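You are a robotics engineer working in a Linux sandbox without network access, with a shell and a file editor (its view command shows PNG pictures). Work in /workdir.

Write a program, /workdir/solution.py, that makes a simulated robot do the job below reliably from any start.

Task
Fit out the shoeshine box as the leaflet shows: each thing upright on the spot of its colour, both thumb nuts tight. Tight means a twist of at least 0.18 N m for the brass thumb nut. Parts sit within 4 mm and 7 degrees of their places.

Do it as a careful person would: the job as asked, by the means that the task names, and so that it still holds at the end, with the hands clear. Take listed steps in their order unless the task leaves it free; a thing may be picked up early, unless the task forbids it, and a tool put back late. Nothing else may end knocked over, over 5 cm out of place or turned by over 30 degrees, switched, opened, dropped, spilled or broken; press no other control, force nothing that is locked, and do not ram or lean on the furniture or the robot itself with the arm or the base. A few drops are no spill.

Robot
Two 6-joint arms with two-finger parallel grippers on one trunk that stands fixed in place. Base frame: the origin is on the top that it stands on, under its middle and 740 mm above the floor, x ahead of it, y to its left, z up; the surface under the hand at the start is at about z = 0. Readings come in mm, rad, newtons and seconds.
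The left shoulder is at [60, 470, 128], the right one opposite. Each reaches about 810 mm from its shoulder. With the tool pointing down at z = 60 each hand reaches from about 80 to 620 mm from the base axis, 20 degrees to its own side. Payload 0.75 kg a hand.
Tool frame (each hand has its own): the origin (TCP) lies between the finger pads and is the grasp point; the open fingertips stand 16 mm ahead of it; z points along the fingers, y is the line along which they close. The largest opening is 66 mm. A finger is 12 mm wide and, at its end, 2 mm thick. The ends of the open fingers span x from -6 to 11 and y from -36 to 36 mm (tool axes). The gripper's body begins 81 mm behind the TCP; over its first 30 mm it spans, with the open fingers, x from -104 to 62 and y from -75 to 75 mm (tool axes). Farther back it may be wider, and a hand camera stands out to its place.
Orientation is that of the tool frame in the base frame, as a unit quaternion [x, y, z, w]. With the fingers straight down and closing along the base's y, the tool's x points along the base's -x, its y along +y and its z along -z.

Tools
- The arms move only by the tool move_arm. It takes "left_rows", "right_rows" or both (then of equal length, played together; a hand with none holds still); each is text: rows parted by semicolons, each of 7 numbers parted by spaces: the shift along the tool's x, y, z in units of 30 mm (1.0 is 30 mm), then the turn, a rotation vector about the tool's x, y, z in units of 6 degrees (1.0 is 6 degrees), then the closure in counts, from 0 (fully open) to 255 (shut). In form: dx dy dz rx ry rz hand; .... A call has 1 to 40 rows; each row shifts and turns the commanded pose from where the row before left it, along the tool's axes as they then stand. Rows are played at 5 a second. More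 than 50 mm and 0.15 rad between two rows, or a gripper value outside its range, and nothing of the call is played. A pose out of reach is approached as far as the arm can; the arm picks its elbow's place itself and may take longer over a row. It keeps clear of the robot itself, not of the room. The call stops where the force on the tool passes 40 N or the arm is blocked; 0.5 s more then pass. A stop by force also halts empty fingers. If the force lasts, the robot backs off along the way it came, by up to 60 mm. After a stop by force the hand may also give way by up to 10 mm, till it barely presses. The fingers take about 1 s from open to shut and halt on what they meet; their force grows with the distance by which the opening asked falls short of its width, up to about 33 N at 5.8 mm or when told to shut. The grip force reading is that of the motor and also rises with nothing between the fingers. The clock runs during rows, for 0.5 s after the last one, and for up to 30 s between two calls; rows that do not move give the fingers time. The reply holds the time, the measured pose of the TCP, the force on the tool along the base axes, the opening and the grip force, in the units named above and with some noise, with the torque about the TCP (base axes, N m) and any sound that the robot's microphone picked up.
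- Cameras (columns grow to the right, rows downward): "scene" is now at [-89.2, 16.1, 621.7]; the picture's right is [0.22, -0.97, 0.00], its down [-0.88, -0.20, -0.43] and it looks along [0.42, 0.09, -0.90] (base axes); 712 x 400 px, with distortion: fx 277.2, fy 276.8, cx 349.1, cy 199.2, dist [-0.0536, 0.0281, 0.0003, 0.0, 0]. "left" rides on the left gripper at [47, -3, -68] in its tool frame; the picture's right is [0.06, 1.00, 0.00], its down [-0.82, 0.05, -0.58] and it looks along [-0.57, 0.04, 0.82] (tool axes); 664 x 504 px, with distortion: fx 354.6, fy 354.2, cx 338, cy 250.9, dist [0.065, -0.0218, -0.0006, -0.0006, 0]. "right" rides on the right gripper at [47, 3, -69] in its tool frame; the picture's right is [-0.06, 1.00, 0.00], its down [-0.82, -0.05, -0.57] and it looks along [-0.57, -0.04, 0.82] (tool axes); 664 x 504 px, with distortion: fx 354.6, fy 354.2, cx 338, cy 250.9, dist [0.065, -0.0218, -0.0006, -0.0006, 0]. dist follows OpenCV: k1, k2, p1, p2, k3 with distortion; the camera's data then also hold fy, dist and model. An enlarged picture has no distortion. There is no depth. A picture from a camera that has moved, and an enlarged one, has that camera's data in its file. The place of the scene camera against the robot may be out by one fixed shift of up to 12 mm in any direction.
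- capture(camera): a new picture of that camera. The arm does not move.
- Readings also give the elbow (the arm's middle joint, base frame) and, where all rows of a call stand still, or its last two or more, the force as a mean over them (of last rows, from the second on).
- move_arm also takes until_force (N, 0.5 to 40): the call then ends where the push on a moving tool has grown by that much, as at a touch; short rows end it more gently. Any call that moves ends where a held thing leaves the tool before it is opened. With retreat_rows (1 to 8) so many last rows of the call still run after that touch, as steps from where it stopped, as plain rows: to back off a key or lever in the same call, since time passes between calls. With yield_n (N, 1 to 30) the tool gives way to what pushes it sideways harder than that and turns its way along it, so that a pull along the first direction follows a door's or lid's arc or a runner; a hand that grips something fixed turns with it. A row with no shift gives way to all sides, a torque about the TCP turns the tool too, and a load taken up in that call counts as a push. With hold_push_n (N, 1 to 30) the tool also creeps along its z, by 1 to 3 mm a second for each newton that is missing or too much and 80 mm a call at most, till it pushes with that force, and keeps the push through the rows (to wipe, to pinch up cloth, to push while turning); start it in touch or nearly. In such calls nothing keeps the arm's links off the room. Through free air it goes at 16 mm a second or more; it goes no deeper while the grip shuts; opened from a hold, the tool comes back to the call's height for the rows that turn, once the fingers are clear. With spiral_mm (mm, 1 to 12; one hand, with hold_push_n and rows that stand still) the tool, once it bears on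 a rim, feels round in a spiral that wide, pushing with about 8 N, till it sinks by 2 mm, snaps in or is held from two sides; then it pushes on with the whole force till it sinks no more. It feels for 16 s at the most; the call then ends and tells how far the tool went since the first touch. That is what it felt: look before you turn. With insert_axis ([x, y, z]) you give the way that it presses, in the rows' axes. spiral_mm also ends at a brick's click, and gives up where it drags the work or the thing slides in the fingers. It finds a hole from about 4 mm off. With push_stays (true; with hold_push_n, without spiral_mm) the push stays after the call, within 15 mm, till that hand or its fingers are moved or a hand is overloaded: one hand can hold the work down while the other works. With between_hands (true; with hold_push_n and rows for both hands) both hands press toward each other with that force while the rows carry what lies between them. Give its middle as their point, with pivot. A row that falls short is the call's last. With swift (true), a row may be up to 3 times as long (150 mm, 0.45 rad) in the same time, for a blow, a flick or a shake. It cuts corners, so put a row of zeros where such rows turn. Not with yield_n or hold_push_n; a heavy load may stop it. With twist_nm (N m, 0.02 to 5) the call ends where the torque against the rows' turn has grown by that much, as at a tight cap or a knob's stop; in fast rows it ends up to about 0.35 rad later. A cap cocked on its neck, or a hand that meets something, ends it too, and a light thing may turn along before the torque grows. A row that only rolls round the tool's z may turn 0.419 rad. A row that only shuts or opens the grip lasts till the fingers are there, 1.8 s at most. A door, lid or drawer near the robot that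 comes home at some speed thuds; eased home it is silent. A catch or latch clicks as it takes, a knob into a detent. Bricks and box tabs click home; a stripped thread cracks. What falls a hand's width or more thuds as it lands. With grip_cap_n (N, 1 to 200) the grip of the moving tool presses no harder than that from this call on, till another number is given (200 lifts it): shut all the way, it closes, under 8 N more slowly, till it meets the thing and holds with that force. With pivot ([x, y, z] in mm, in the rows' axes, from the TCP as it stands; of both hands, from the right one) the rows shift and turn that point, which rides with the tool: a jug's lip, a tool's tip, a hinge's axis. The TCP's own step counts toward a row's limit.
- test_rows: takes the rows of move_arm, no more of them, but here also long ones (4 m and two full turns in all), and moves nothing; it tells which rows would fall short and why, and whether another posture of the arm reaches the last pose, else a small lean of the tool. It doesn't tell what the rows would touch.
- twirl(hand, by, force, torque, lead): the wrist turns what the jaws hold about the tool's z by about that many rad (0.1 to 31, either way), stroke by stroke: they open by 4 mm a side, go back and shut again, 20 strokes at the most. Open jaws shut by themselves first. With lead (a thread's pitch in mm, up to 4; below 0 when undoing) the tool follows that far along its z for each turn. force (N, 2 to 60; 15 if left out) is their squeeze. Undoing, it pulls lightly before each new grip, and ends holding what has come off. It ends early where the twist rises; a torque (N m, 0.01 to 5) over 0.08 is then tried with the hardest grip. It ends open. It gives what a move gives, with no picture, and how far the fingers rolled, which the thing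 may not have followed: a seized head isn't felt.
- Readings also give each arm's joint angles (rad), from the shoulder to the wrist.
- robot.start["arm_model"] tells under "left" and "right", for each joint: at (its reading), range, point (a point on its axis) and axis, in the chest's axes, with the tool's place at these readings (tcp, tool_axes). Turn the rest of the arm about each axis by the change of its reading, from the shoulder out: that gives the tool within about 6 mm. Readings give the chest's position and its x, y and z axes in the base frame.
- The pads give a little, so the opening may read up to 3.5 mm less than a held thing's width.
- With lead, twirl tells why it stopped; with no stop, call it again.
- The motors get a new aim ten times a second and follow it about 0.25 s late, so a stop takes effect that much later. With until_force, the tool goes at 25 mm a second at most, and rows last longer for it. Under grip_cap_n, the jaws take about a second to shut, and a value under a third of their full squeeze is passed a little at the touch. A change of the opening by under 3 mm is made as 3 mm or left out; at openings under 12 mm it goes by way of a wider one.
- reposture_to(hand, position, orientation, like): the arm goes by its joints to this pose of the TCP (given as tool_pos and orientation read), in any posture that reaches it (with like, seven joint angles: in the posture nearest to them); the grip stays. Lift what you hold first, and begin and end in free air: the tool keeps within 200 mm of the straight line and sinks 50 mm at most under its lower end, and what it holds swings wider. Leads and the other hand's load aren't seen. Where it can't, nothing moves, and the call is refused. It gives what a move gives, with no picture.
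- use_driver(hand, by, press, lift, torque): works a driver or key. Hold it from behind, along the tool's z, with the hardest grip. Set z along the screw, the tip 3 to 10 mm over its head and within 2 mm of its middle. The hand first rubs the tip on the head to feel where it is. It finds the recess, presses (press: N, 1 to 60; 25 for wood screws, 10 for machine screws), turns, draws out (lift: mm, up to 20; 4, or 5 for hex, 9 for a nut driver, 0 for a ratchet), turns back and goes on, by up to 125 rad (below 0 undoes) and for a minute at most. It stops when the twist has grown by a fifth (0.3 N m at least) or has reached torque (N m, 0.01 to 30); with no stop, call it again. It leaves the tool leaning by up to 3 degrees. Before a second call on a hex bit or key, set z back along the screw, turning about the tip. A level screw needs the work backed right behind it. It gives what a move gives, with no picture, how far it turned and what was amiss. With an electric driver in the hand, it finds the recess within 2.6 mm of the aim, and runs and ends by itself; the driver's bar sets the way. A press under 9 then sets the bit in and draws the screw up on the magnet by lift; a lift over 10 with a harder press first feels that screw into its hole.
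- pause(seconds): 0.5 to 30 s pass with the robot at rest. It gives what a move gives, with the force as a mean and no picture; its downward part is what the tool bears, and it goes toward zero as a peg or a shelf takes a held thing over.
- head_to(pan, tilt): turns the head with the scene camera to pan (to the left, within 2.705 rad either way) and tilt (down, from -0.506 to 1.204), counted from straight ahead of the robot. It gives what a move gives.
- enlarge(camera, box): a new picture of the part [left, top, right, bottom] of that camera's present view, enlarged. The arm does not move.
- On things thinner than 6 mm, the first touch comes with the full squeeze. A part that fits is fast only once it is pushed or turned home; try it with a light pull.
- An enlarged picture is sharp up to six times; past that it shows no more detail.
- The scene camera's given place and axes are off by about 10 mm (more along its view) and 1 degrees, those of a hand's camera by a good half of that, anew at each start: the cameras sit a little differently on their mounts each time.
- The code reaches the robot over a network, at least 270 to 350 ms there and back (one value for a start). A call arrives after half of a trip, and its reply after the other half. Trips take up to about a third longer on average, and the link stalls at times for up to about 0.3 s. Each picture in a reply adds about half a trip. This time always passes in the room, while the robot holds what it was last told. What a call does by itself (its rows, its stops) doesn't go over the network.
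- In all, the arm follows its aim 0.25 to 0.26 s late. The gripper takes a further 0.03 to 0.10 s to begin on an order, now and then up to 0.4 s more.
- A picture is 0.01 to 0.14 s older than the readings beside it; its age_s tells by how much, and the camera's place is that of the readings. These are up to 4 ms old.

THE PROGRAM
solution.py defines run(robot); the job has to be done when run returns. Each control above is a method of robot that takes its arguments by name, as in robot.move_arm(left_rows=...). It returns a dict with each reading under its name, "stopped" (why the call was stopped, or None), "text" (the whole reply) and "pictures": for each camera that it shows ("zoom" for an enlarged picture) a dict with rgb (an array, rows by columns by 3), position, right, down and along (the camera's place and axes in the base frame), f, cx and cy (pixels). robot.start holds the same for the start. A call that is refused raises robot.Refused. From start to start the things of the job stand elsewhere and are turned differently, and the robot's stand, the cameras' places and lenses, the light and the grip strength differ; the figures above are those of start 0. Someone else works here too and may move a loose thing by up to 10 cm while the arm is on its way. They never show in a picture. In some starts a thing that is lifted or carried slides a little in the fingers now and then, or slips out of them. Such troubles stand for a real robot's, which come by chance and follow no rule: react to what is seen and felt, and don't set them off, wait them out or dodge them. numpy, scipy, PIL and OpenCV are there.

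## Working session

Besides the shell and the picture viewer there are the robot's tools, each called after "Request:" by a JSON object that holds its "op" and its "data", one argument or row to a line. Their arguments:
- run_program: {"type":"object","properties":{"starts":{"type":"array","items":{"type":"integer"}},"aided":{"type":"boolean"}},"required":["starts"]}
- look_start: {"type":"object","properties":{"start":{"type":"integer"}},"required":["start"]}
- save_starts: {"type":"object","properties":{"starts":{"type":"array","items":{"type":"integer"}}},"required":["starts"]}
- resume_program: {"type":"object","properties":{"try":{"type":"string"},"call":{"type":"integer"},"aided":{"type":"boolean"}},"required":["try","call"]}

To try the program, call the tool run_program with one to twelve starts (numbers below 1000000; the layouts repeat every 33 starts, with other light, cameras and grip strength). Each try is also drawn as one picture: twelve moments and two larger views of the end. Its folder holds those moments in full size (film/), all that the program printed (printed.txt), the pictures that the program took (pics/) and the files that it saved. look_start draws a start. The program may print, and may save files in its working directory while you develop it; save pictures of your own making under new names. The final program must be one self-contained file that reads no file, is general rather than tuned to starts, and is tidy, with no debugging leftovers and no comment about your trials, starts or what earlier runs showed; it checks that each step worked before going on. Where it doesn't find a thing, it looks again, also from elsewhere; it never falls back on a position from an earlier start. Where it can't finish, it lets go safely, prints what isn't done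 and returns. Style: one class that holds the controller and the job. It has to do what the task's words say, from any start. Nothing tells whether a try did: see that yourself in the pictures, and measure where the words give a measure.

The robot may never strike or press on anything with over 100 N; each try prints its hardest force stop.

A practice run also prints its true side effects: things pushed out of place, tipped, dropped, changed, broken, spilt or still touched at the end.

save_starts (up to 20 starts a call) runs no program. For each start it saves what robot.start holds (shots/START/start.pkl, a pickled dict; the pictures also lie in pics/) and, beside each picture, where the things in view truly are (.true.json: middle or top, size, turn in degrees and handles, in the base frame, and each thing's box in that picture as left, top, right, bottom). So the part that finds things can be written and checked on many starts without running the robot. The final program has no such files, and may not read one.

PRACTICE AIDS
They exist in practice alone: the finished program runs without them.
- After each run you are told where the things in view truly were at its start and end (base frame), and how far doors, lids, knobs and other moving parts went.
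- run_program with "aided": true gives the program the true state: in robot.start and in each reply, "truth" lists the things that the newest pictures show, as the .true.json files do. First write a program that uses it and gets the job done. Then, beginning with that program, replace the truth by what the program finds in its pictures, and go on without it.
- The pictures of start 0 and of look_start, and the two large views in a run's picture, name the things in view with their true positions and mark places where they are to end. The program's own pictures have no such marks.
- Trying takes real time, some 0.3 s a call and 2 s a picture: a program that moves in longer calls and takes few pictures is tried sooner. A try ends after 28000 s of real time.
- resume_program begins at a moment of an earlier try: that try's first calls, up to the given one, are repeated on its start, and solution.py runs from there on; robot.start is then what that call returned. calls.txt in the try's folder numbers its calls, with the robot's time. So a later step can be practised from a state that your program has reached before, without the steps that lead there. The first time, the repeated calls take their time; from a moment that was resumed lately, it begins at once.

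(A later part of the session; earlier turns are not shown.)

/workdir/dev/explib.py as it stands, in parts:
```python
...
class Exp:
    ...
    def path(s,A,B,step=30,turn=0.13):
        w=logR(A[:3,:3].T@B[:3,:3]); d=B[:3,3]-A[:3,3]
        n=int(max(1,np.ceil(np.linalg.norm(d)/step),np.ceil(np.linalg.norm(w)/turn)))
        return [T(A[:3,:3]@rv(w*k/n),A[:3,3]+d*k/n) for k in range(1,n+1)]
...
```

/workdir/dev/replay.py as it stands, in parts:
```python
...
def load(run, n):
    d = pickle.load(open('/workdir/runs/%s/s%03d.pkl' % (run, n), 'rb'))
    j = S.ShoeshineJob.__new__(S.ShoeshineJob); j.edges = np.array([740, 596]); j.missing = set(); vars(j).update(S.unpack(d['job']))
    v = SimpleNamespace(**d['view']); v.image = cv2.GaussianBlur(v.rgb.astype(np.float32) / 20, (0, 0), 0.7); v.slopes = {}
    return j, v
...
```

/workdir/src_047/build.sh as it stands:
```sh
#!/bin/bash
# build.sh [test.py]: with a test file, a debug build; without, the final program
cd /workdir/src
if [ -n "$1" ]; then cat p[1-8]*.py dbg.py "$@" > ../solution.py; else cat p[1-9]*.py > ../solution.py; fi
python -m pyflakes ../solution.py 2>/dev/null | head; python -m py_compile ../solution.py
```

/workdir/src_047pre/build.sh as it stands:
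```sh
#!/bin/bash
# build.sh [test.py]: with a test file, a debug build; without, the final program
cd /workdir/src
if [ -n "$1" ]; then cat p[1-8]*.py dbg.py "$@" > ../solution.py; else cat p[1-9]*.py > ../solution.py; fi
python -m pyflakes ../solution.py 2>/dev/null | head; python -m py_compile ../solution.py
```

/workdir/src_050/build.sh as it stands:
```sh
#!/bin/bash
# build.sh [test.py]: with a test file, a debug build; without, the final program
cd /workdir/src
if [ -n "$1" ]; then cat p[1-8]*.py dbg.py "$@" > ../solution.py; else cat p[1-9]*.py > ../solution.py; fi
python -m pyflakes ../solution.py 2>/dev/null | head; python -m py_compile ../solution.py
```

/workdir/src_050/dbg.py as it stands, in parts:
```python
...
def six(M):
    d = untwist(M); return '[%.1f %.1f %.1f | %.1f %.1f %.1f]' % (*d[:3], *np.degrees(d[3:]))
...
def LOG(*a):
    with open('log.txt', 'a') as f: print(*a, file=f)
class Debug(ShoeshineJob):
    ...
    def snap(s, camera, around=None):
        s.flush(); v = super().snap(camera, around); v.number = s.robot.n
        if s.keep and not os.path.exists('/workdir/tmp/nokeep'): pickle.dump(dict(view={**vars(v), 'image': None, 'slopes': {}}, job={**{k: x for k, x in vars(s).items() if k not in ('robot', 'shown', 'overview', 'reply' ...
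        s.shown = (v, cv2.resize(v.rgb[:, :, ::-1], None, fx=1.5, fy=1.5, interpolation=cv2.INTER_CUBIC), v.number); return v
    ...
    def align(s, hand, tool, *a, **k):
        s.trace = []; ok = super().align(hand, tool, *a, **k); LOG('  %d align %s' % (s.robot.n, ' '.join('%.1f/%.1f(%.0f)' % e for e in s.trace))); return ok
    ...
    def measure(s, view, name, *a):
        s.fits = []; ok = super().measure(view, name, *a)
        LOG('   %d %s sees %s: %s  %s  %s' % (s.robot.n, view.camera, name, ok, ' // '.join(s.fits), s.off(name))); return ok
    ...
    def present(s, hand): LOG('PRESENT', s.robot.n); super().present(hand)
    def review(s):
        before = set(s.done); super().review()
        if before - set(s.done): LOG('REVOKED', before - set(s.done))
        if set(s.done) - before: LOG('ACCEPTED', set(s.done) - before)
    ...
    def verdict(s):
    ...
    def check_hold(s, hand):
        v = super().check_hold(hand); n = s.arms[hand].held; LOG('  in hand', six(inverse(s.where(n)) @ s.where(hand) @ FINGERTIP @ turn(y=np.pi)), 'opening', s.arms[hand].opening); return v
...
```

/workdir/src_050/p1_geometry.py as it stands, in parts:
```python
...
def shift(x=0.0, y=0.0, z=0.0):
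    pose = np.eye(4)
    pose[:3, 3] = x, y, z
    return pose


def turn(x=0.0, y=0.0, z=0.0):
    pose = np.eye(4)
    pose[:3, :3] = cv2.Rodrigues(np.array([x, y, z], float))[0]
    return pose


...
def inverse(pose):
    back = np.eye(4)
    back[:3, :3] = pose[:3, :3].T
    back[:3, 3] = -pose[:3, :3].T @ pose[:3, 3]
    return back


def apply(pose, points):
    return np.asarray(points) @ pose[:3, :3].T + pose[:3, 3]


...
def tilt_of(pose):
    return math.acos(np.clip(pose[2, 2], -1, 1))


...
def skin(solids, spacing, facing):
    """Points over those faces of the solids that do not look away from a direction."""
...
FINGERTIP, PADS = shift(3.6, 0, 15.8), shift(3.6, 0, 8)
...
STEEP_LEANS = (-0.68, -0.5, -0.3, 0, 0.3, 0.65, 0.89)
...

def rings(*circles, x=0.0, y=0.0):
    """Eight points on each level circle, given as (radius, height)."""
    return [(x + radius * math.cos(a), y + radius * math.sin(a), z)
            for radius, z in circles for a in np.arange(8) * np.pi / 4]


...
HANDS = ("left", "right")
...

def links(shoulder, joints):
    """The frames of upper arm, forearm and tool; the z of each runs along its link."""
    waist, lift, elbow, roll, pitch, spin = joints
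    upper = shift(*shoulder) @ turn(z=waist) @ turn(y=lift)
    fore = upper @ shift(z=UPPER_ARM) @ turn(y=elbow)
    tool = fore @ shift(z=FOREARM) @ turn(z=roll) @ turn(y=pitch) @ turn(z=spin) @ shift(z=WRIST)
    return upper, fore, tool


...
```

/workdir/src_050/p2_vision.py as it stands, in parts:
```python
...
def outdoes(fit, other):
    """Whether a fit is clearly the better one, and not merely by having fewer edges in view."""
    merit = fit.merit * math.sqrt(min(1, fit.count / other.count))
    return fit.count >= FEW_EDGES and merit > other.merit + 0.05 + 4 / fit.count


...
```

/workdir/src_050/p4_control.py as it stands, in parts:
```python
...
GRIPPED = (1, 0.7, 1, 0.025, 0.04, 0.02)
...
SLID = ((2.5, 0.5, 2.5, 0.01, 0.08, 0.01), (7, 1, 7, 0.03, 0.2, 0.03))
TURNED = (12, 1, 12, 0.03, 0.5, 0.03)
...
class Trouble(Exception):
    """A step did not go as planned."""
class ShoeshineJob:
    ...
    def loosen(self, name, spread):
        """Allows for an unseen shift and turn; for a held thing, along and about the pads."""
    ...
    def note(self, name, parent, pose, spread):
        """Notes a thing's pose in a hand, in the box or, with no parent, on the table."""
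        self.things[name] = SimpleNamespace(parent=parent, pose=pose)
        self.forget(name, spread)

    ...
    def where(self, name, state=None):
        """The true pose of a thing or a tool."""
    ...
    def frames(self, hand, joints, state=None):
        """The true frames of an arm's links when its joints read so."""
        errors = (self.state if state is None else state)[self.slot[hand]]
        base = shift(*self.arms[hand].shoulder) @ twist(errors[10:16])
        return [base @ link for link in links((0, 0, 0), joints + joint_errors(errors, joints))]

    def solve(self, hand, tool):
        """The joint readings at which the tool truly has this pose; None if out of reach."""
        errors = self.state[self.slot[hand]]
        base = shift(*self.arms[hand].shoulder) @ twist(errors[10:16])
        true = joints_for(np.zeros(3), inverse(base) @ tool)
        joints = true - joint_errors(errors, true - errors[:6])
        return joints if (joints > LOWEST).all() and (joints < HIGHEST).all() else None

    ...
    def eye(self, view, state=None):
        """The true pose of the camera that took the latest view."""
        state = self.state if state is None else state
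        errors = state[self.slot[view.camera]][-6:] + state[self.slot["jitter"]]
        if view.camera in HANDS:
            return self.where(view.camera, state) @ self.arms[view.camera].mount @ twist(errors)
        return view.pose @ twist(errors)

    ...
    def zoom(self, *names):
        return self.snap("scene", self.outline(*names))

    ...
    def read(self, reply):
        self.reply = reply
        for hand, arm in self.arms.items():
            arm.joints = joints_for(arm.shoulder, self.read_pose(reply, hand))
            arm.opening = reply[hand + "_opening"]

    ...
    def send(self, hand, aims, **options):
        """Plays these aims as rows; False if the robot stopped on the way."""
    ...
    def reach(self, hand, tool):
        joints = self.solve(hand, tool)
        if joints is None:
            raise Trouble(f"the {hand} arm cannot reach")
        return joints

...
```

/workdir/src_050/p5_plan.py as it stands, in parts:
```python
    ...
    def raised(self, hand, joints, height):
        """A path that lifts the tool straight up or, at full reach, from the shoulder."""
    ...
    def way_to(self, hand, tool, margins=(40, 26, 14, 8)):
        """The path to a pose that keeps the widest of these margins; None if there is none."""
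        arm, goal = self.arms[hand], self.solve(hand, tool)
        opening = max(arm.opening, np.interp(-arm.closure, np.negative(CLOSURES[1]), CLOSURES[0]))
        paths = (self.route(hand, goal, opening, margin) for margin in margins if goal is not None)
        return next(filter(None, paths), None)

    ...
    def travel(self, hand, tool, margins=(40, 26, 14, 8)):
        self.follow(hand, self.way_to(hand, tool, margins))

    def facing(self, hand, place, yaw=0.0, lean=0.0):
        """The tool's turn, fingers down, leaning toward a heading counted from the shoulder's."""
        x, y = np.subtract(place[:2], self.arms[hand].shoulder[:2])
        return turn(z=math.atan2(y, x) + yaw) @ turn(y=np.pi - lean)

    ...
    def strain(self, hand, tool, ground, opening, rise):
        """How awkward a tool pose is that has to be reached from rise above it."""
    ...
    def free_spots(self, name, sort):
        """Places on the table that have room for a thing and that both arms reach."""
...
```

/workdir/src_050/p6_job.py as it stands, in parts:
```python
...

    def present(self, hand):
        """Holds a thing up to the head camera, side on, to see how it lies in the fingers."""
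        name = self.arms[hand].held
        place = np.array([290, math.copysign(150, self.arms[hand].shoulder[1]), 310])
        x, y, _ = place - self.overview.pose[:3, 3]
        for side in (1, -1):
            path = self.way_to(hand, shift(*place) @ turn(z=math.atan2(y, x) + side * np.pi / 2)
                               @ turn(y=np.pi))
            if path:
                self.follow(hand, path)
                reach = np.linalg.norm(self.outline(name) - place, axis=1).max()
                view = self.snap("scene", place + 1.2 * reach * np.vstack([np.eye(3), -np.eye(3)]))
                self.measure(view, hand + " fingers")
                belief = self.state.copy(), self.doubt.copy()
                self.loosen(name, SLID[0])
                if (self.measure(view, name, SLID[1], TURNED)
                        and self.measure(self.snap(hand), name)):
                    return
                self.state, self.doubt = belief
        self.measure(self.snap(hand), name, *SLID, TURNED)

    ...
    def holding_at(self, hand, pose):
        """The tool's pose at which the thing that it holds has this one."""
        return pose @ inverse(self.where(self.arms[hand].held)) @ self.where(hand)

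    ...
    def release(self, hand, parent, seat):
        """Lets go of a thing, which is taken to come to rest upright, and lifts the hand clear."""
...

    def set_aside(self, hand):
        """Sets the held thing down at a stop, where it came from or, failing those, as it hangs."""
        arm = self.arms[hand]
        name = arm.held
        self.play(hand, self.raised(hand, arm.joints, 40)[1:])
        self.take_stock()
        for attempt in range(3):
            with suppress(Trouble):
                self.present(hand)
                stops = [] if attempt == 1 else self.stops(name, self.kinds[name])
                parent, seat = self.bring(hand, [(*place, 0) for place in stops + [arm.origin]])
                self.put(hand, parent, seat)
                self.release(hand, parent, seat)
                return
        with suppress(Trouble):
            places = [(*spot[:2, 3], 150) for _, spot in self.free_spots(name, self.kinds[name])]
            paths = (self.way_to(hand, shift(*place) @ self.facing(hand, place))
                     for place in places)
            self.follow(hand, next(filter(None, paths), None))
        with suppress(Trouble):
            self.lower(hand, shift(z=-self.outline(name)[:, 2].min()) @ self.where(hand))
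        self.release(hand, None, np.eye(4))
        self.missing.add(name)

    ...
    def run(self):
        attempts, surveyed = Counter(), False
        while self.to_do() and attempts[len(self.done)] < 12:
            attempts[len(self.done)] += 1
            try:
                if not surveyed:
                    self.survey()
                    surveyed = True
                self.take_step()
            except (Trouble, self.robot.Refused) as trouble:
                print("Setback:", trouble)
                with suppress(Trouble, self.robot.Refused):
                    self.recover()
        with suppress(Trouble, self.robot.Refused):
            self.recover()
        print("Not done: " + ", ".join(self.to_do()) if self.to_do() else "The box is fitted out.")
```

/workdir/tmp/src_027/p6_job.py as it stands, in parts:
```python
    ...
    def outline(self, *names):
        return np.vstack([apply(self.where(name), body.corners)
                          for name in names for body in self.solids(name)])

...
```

View /workdir/tmp/g.png

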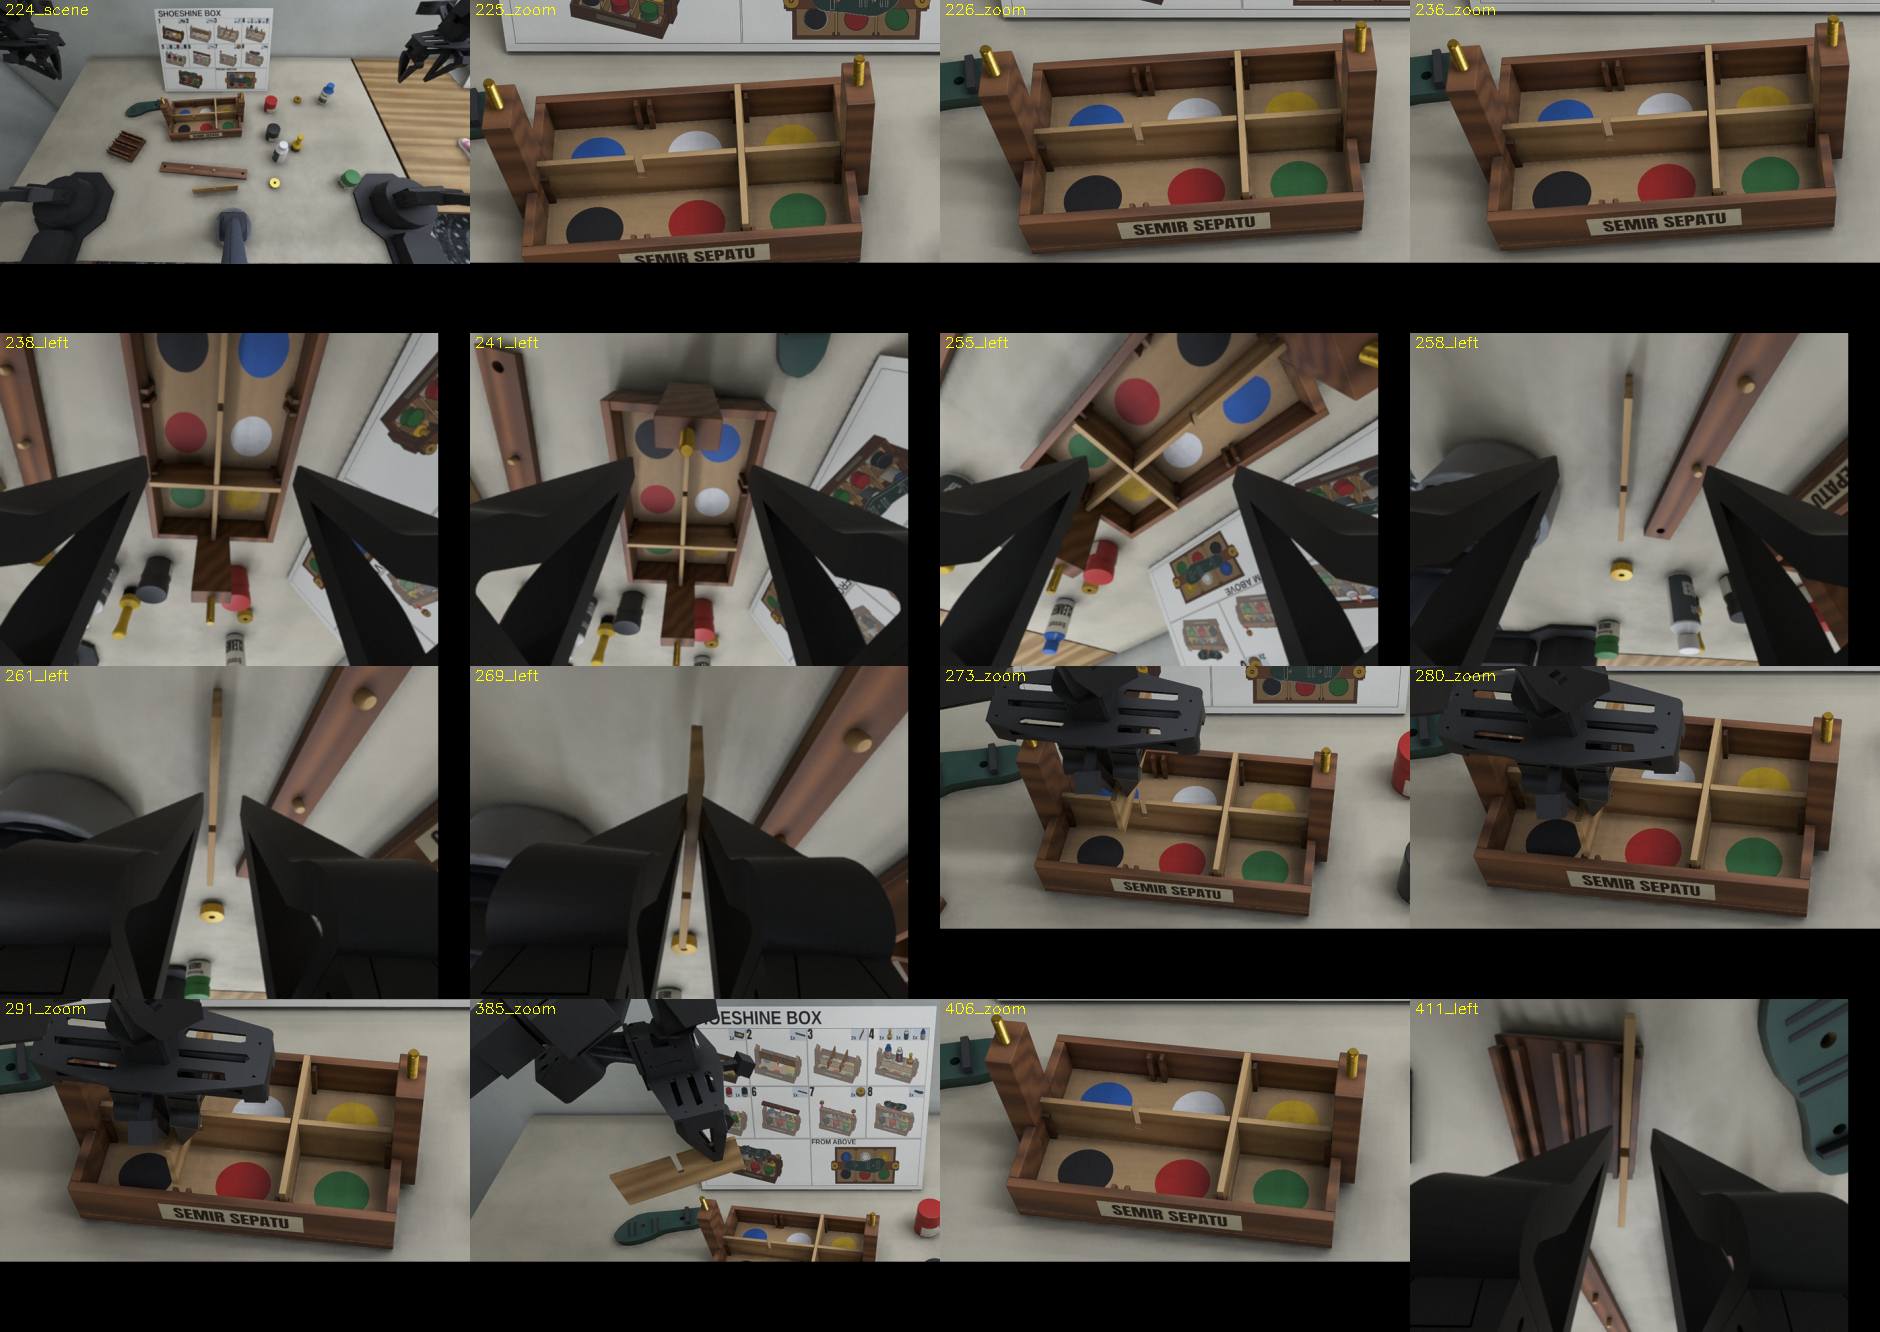

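```bash
cd /workdir; python - <<'E'
p='src/p1_geometry.py'; s=open(p).read()
s=s.replace('''def rings(*circles''','''def swung(angle):
    """A turn about the line between the pads, in the tool's frame."""
    return PADS @ turn(y=angle) @ inverse(PADS)


def rings(*circles''',1) if False else s
s=s.replace('''def links(shoulder, joints):''','''def swung(angle):
    """A turn about the line between the pads, in the tool's frame."""
    return PADS @ turn(y=angle) @ inverse(PADS)


def links(shoulder, joints):''',1)
open(p,'w').write(s)

p='src/p6_job.py'; s=open(p).read()
s=s.replace('''    def present(self, hand):
''','''    def find_swing(self, view, name):
        """Takes a held thing to have swung about the pads as far as fits a view best."""
        thing, doubt, best = self.things[name], self.doubt, None
        held = chosen = thing.pose
        for angle in (0, 0.4, -0.4, 0.8, -0.8, 1.2, -1.2, 1.6, -1.6, 2, -2):
            thing.pose, self.doubt = swung(angle) @ held, doubt.copy()
            self.loosen(name, SLID[1])
            fit = self.fit(view, name)
            if fit and (best is None or fit.merit > 0.6 and outdoes(fit, best)):
                best, chosen = fit, thing.pose
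        thing.pose, self.doubt = chosen, doubt

    def present(self, hand):
''',1)
s=s.replace('''                belief = self.state.copy(), self.doubt.copy()
                self.loosen(name, SLID[0])
                if (self.measure(view, name, SLID[1], TURNED)
                        and self.measure(self.snap(hand), name)):
                    return
                self.state, self.doubt = belief
''','''                belief = self.state.copy(), self.doubt.copy(), self.things[name].pose
                if not self.kinds[name].round:
                    self.find_swing(view, name)
                self.loosen(name, SLID[0])
                if (self.measure(view, name, SLID[1], TURNED)
                        and self.measure(self.snap(hand), name) is not False):
                    return
                self.state, self.doubt, self.things[name].pose = belief
''',1)
s=s.replace('''    def set_aside(self, hand):
        """Sets the held thing down at a stop, where it came from or, failing those, as it hangs."""
        arm = self.arms[hand]
        name = arm.held
        self.play(hand, self.raised(hand, arm.joints, 40)[1:])
''','''    def roll_upright(self, hand):
        """Sets a thing that has swung far on its lowest edge, and rolls it upright about that."""
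        name = self.arms[hand].held
        sort, grasp, ground = self.kinds[name], self.holding_at(hand, np.eye(4)), self.ground(hand)
        spots = [spot @ spin for _, spot in self.free_spots(name, sort) for spin in sort.turns]
        options = [(self.strain(hand, spot @ grasp @ swung(angle), ground, sort.width + 12, 110)
                    + 8 * abs(angle), angle, spot)
                   for angle, spot in product(np.arange(-1.5, 1.6, 0.15), spots)]
        cost, angle, spot = min(options, key=lambda option: option[0], default=(np.inf, 0, None))
        if cost == np.inf:
            raise Trouble(f"the {name} cannot be set down as it is held")
        tool = spot @ grasp @ swung(angle)
        poses = [tool @ swung(-angle * share) @ inverse(grasp) for share in np.linspace(0, 1, 25)]
        under = sort.skin[sort.skin[:, 2] < 0.1]
        edge = under[apply(poses[0], under)[:, 2].argmin()]
        arc = [shift(*apply(spot, edge) - apply(pose, edge)) @ tool for pose in poses]
        self.travel(hand, shift(z=30) @ arc[0])
        self.align(hand, shift(z=10) @ arc[0], 3)
        self.lower(hand, arc[0])
        self.play(hand, [self.reach(hand, shift(z=-1.5) @ pose) for pose in arc])
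        self.note(name, hand, inverse(tool) @ spot, GRIPPED)
        self.lower(hand, tool)

    def set_aside(self, hand):
        """Sets the held thing down at a stop, where it came from or, failing those, anywhere."""
        arm = self.arms[hand]
        name = arm.held
        self.play(hand, self.raised(hand, arm.joints, 40 if self.kinds[name].round else 120)[1:])
''',1)
s=s.replace('''        with suppress(Trouble):
            places = [(*spot[:2, 3], 150) for _, spot in self.free_spots(name, self.kinds[name])]
            paths = (self.way_to(hand, shift(*place) @ self.facing(hand, place))
                     for place in places)
            self.follow(hand, next(filter(None, paths), None))
        with suppress(Trouble):
            self.lower(hand, shift(z=-self.outline(name)[:, 2].min()) @ self.where(hand))
        self.release(hand, None, np.eye(4))
''','''        try:
            self.roll_upright(hand)
        except Trouble:
            self.put_as_it_hangs(hand)
        self.release(hand, None, np.eye(4))
''',1)
s=s.replace('''    def set_aside(self, hand):
''','''    def put_as_it_hangs(self, hand):
        name = self.arms[hand].held
        with suppress(Trouble):
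            places = [(*spot[:2, 3], 150) for _, spot in self.free_spots(name, self.kinds[name])]
            paths = (self.way_to(hand, shift(*place) @ self.facing(hand, place))
                     for place in places)
            self.follow(hand, next(filter(None, paths), None))
        with suppress(Trouble):
            self.lower(hand, shift(z=-self.outline(name)[:, 2].min()) @ self.where(hand))

    def set_aside(self, hand):
''',1)
s=s.replace('''        attempts, surveyed = Counter(), False
        while self.to_do() and attempts[len(self.done)] < 12:
''','''        attempts, setbacks, surveyed = Counter(), Counter(), False
        while self.to_do() and attempts[len(self.done)] < 12 and 4 not in setbacks.values():
''',1)
s=s.replace('''                print("Setback:", trouble)
''','''                print("Setback:", trouble)
                setbacks[len(self.done), str(trouble)] += 1
''',1)
open(p,'w').write(s)

p='src/dbg.py'; s=open(p).read()
s=s.replace('''    def review(s):''','''    def find_swing(s, view, name):
        s.fits = []; a = s.things[name].pose; super().find_swing(view, name); LOG('   SWING', six(s.things[name].pose @ inverse(a)), ' // '.join(f[:14] for f in s.fits))
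    def roll_upright(s, hand):
        n = s.arms[hand].held; LOG('ROLL', s.robot.n, six(inverse(s.where(n)) @ s.where(hand) @ FINGERTIP @ turn(y=np.pi)))
        try: super().roll_upright(hand)
        except Trouble as t: LOG('TROUBLE in roll', t); raise
        LOG('ROLLED', s.robot.n, six(inverse(s.where(n)) @ s.where(hand) @ FINGERTIP @ turn(y=np.pi)), six(s.where(n))); s.zoom(n)
    def review(s):''',1)
open(p,'w').write(s)
E
cat > src/t15.py <<'E'
class Swinger(Debug):
    spoiled = False; k = int(os.getcwd().split('start')[-1]) if 'start' in os.getcwd() else 0
    def to_do(s):
        if s.robot.t > 800: return []
        names = ('long divider', 'short divider 1', 'short divider 2')
        if s.k > 1100 and len(s.done) >= 2: return []
        return [n for n in names if n not in s.done]
    def bring(s, hand, places):
        arm = s.arms[hand]
        if s.k > 1100 and not s.spoiled and 'short' in arm.held:
            s.spoiled = True; s.play(hand, s.raised(hand, arm.joints, 130)[1:])
            s.send(hand, [arm.aim] * 6, grip_cap_n=1)
            for _ in range(s.k % 3):
                s.robot.move_arm(**{hand + '_rows': '0 0 -1.2 0 0 0 255;0 0 1.2 0 0 0 255;0 0 -1.2 0 0 0 255;0 0 1.2 0 0 0 255'})
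            s.send(hand, [arm.aim] * 6, grip_cap_n=200); LOG('SWUNG?', s.robot.n, arm.opening); s.check_hold(hand)
        return super().bring(hand, places)
def run(robot):
    j = Swinger(robot); j.run(); j.verdict()
E
src/build.sh t15.py; awk 'length>100' src/p[1-9]*.py
cat > tmp/rolltest.py <<'E'
import sys, glob; sys.path.insert(0,'/workdir/dev')
from replay import *
import time
for run in ('049_start232','049_start243'):
  for f in sorted(glob.glob('/workdir/runs/%s/s1[0-4]*.pkl'%run)):
    j,v=load(run,int(f[-7:-4]))
    hs=[h for h in HANDS if j.arms[h].held and 'short' in j.arms[h].held]
    if hs: break
  h=hs[0]; n=j.arms[h].held; p0=j.things[n].pose
  for a in (1.0,1.4,1.9,-1.4):
    j.things[n].pose=swung(a)@p0; j.state[j.slot[n]]=0
    low=j.outline(n)[:,2].min()-j.where(h)[2,3]
    q=j.arms[h].joints; j.arms[h].joints=j.raised(h,q,200)[-1]
    def follow(hand,path):
        if path is None: raise Trouble('no way')
        j.arms[hand].joints=path[-1]
    def play(hand,path):
        print('   arc',[np.round(j.frames(hand,x)[2][:3,3]).astype(int).tolist() for x in path[::8]]); j.arms[hand].joints=path[-1]
    def lower(hand,tool):
        j.arms[hand].joints=j.solve(hand,tool); print('   lowest %.1f tilt %.0f'%(j.outline(n)[:,2].min(), np.degrees(tilt_of(j.where(n)))), 'lean %.0f'%np.degrees(np.pi-tilt_of(tool)))
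    j.follow=follow; j.play=play; j.align=lambda *a:None; j.lower=lower
    t=time.time(); print(run,a,'hangs %.0f'%low)
    try: j.roll_upright(h)
    except Trouble as e: print('  ',e)
    print('   %.1f s'%(time.time()-t)); j.arms[h].joints=q
E
python tmp/rolltest.py
```

```text
049_start232 1.0 hangs -110
   lowest -0.0 tilt 17 lean 50
   arc [[266, 57, 66], [269, 61, 57], [273, 64, 48], [275, 67, 38]]
   lowest -0.0 tilt 0 lean 50
   0.7 s
049_start232 1.4 hangs -112
   lowest -0.0 tilt 43 lean 47
   arc [[241, 32, 98], [256, 47, 82], [267, 59, 62], [275, 66, 38]]
   lowest -0.0 tilt 0 lean 47
   0.6 s
049_start232 1.9 hangs -107
   lowest -0.0 tilt 69 lean 50
   arc [[210, 0, 111], [238, 29, 100], [261, 52, 74], [275, 67, 38]]
   lowest -0.0 tilt 0 lean 50
   0.6 s
049_start232 -1.4 hangs -48
   lowest -0.0 tilt 26 lean 44
   arc [[292, 38, 45], [292, 45, 42], [291, 50, 38], [291, 55, 33]]
   lowest -0.0 tilt 0 lean 44
   0.7 s
049_start243 1.0 hangs -109
   lowest -0.0 tilt 9 lean 59
   arc [[77, 140, 50], [75, 140, 45], [73, 140, 40], [72, 140, 35]]
   lowest -0.0 tilt 0 lean 59
   0.5 s
049_start243 1.4 hangs -113
   lowest -0.0 tilt 26 lean 64
   arc [[94, 140, 76], [84, 140, 63], [76, 140, 50], [71, 140, 35]]
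   lowest -0.0 tilt 0 lean 64
   0.4 s
049_start243 1.9 hangs -108
   lowest -0.0 tilt 60 lean 59
   arc [[148, 140, 108], [114, 140, 93], [88, 140, 68], [72, 140, 35]]
   lowest -0.0 tilt 0 lean 59
   0.4 s
049_start243 -1.4 hangs -47
   lowest -0.0 tilt 26 lean 45
   arc [[68, 140, 43], [74, 140, 40], [80, 140, 36], [85, 140, 31]]
   lowest -0.0 tilt 0 lean 45
   0.4 s
```

```bash
cd /workdir; python - <<'E'
p='src/p6_job.py'; s=open(p).read()
s=s.replace('''        options = [(self.strain(hand, spot @ grasp @ swung(angle), ground, sort.width + 12, 110)
                    + 8 * abs(angle), angle, spot)
                   for angle, spot in product(np.arange(-1.5, 1.6, 0.15), spots)]
''','''        angles = [angle for angle in np.arange(-1.5, 1.6, 0.1)
                  if np.pi - tilt_of(grasp @ swung(angle)) < max(STEEP_LEANS)]
        options = [(self.strain(hand, spot @ grasp @ swung(angle), ground, sort.width + 12, 110)
                    + 8 * abs(angle), angle, spot) for angle, spot in product(angles, spots)]
''',1)
open(p,'w').write(s)
E
src/build.sh t15.py; python tmp/rolltest.py | grep -E "hangs|lowest|cannot" | paste - - - | cut -c1-150
```

```text
049_start232 1.0 hangs -110	   lowest -0.0 tilt 17 lean 50	   lowest -0.0 tilt 0 lean 50
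049_start232 1.4 hangs -112	   lowest -0.0 tilt 40 lean 50	   lowest -0.0 tilt 0 lean 50
049_start232 1.9 hangs -107	   lowest -0.0 tilt 69 lean 50	   lowest -0.0 tilt 0 lean 50
049_start232 -1.4 hangs -48	   lowest -0.0 tilt 29 lean 42	   lowest -0.0 tilt 0 lean 42
049_start243 1.0 hangs -109	   lowest -0.0 tilt 17 lean 50	   lowest -0.0 tilt 0 lean 50
049_start243 1.4 hangs -113	   lowest -0.0 tilt 40 lean 50	   lowest -0.0 tilt 0 lean 50
049_start243 1.9 hangs -108	   lowest -0.0 tilt 69 lean 50	   lowest -0.0 tilt 0 lean 50
049_start243 -1.4 hangs -47	   lowest -0.0 tilt 23 lean 47	   lowest -0.0 tilt 0 lean 47
```

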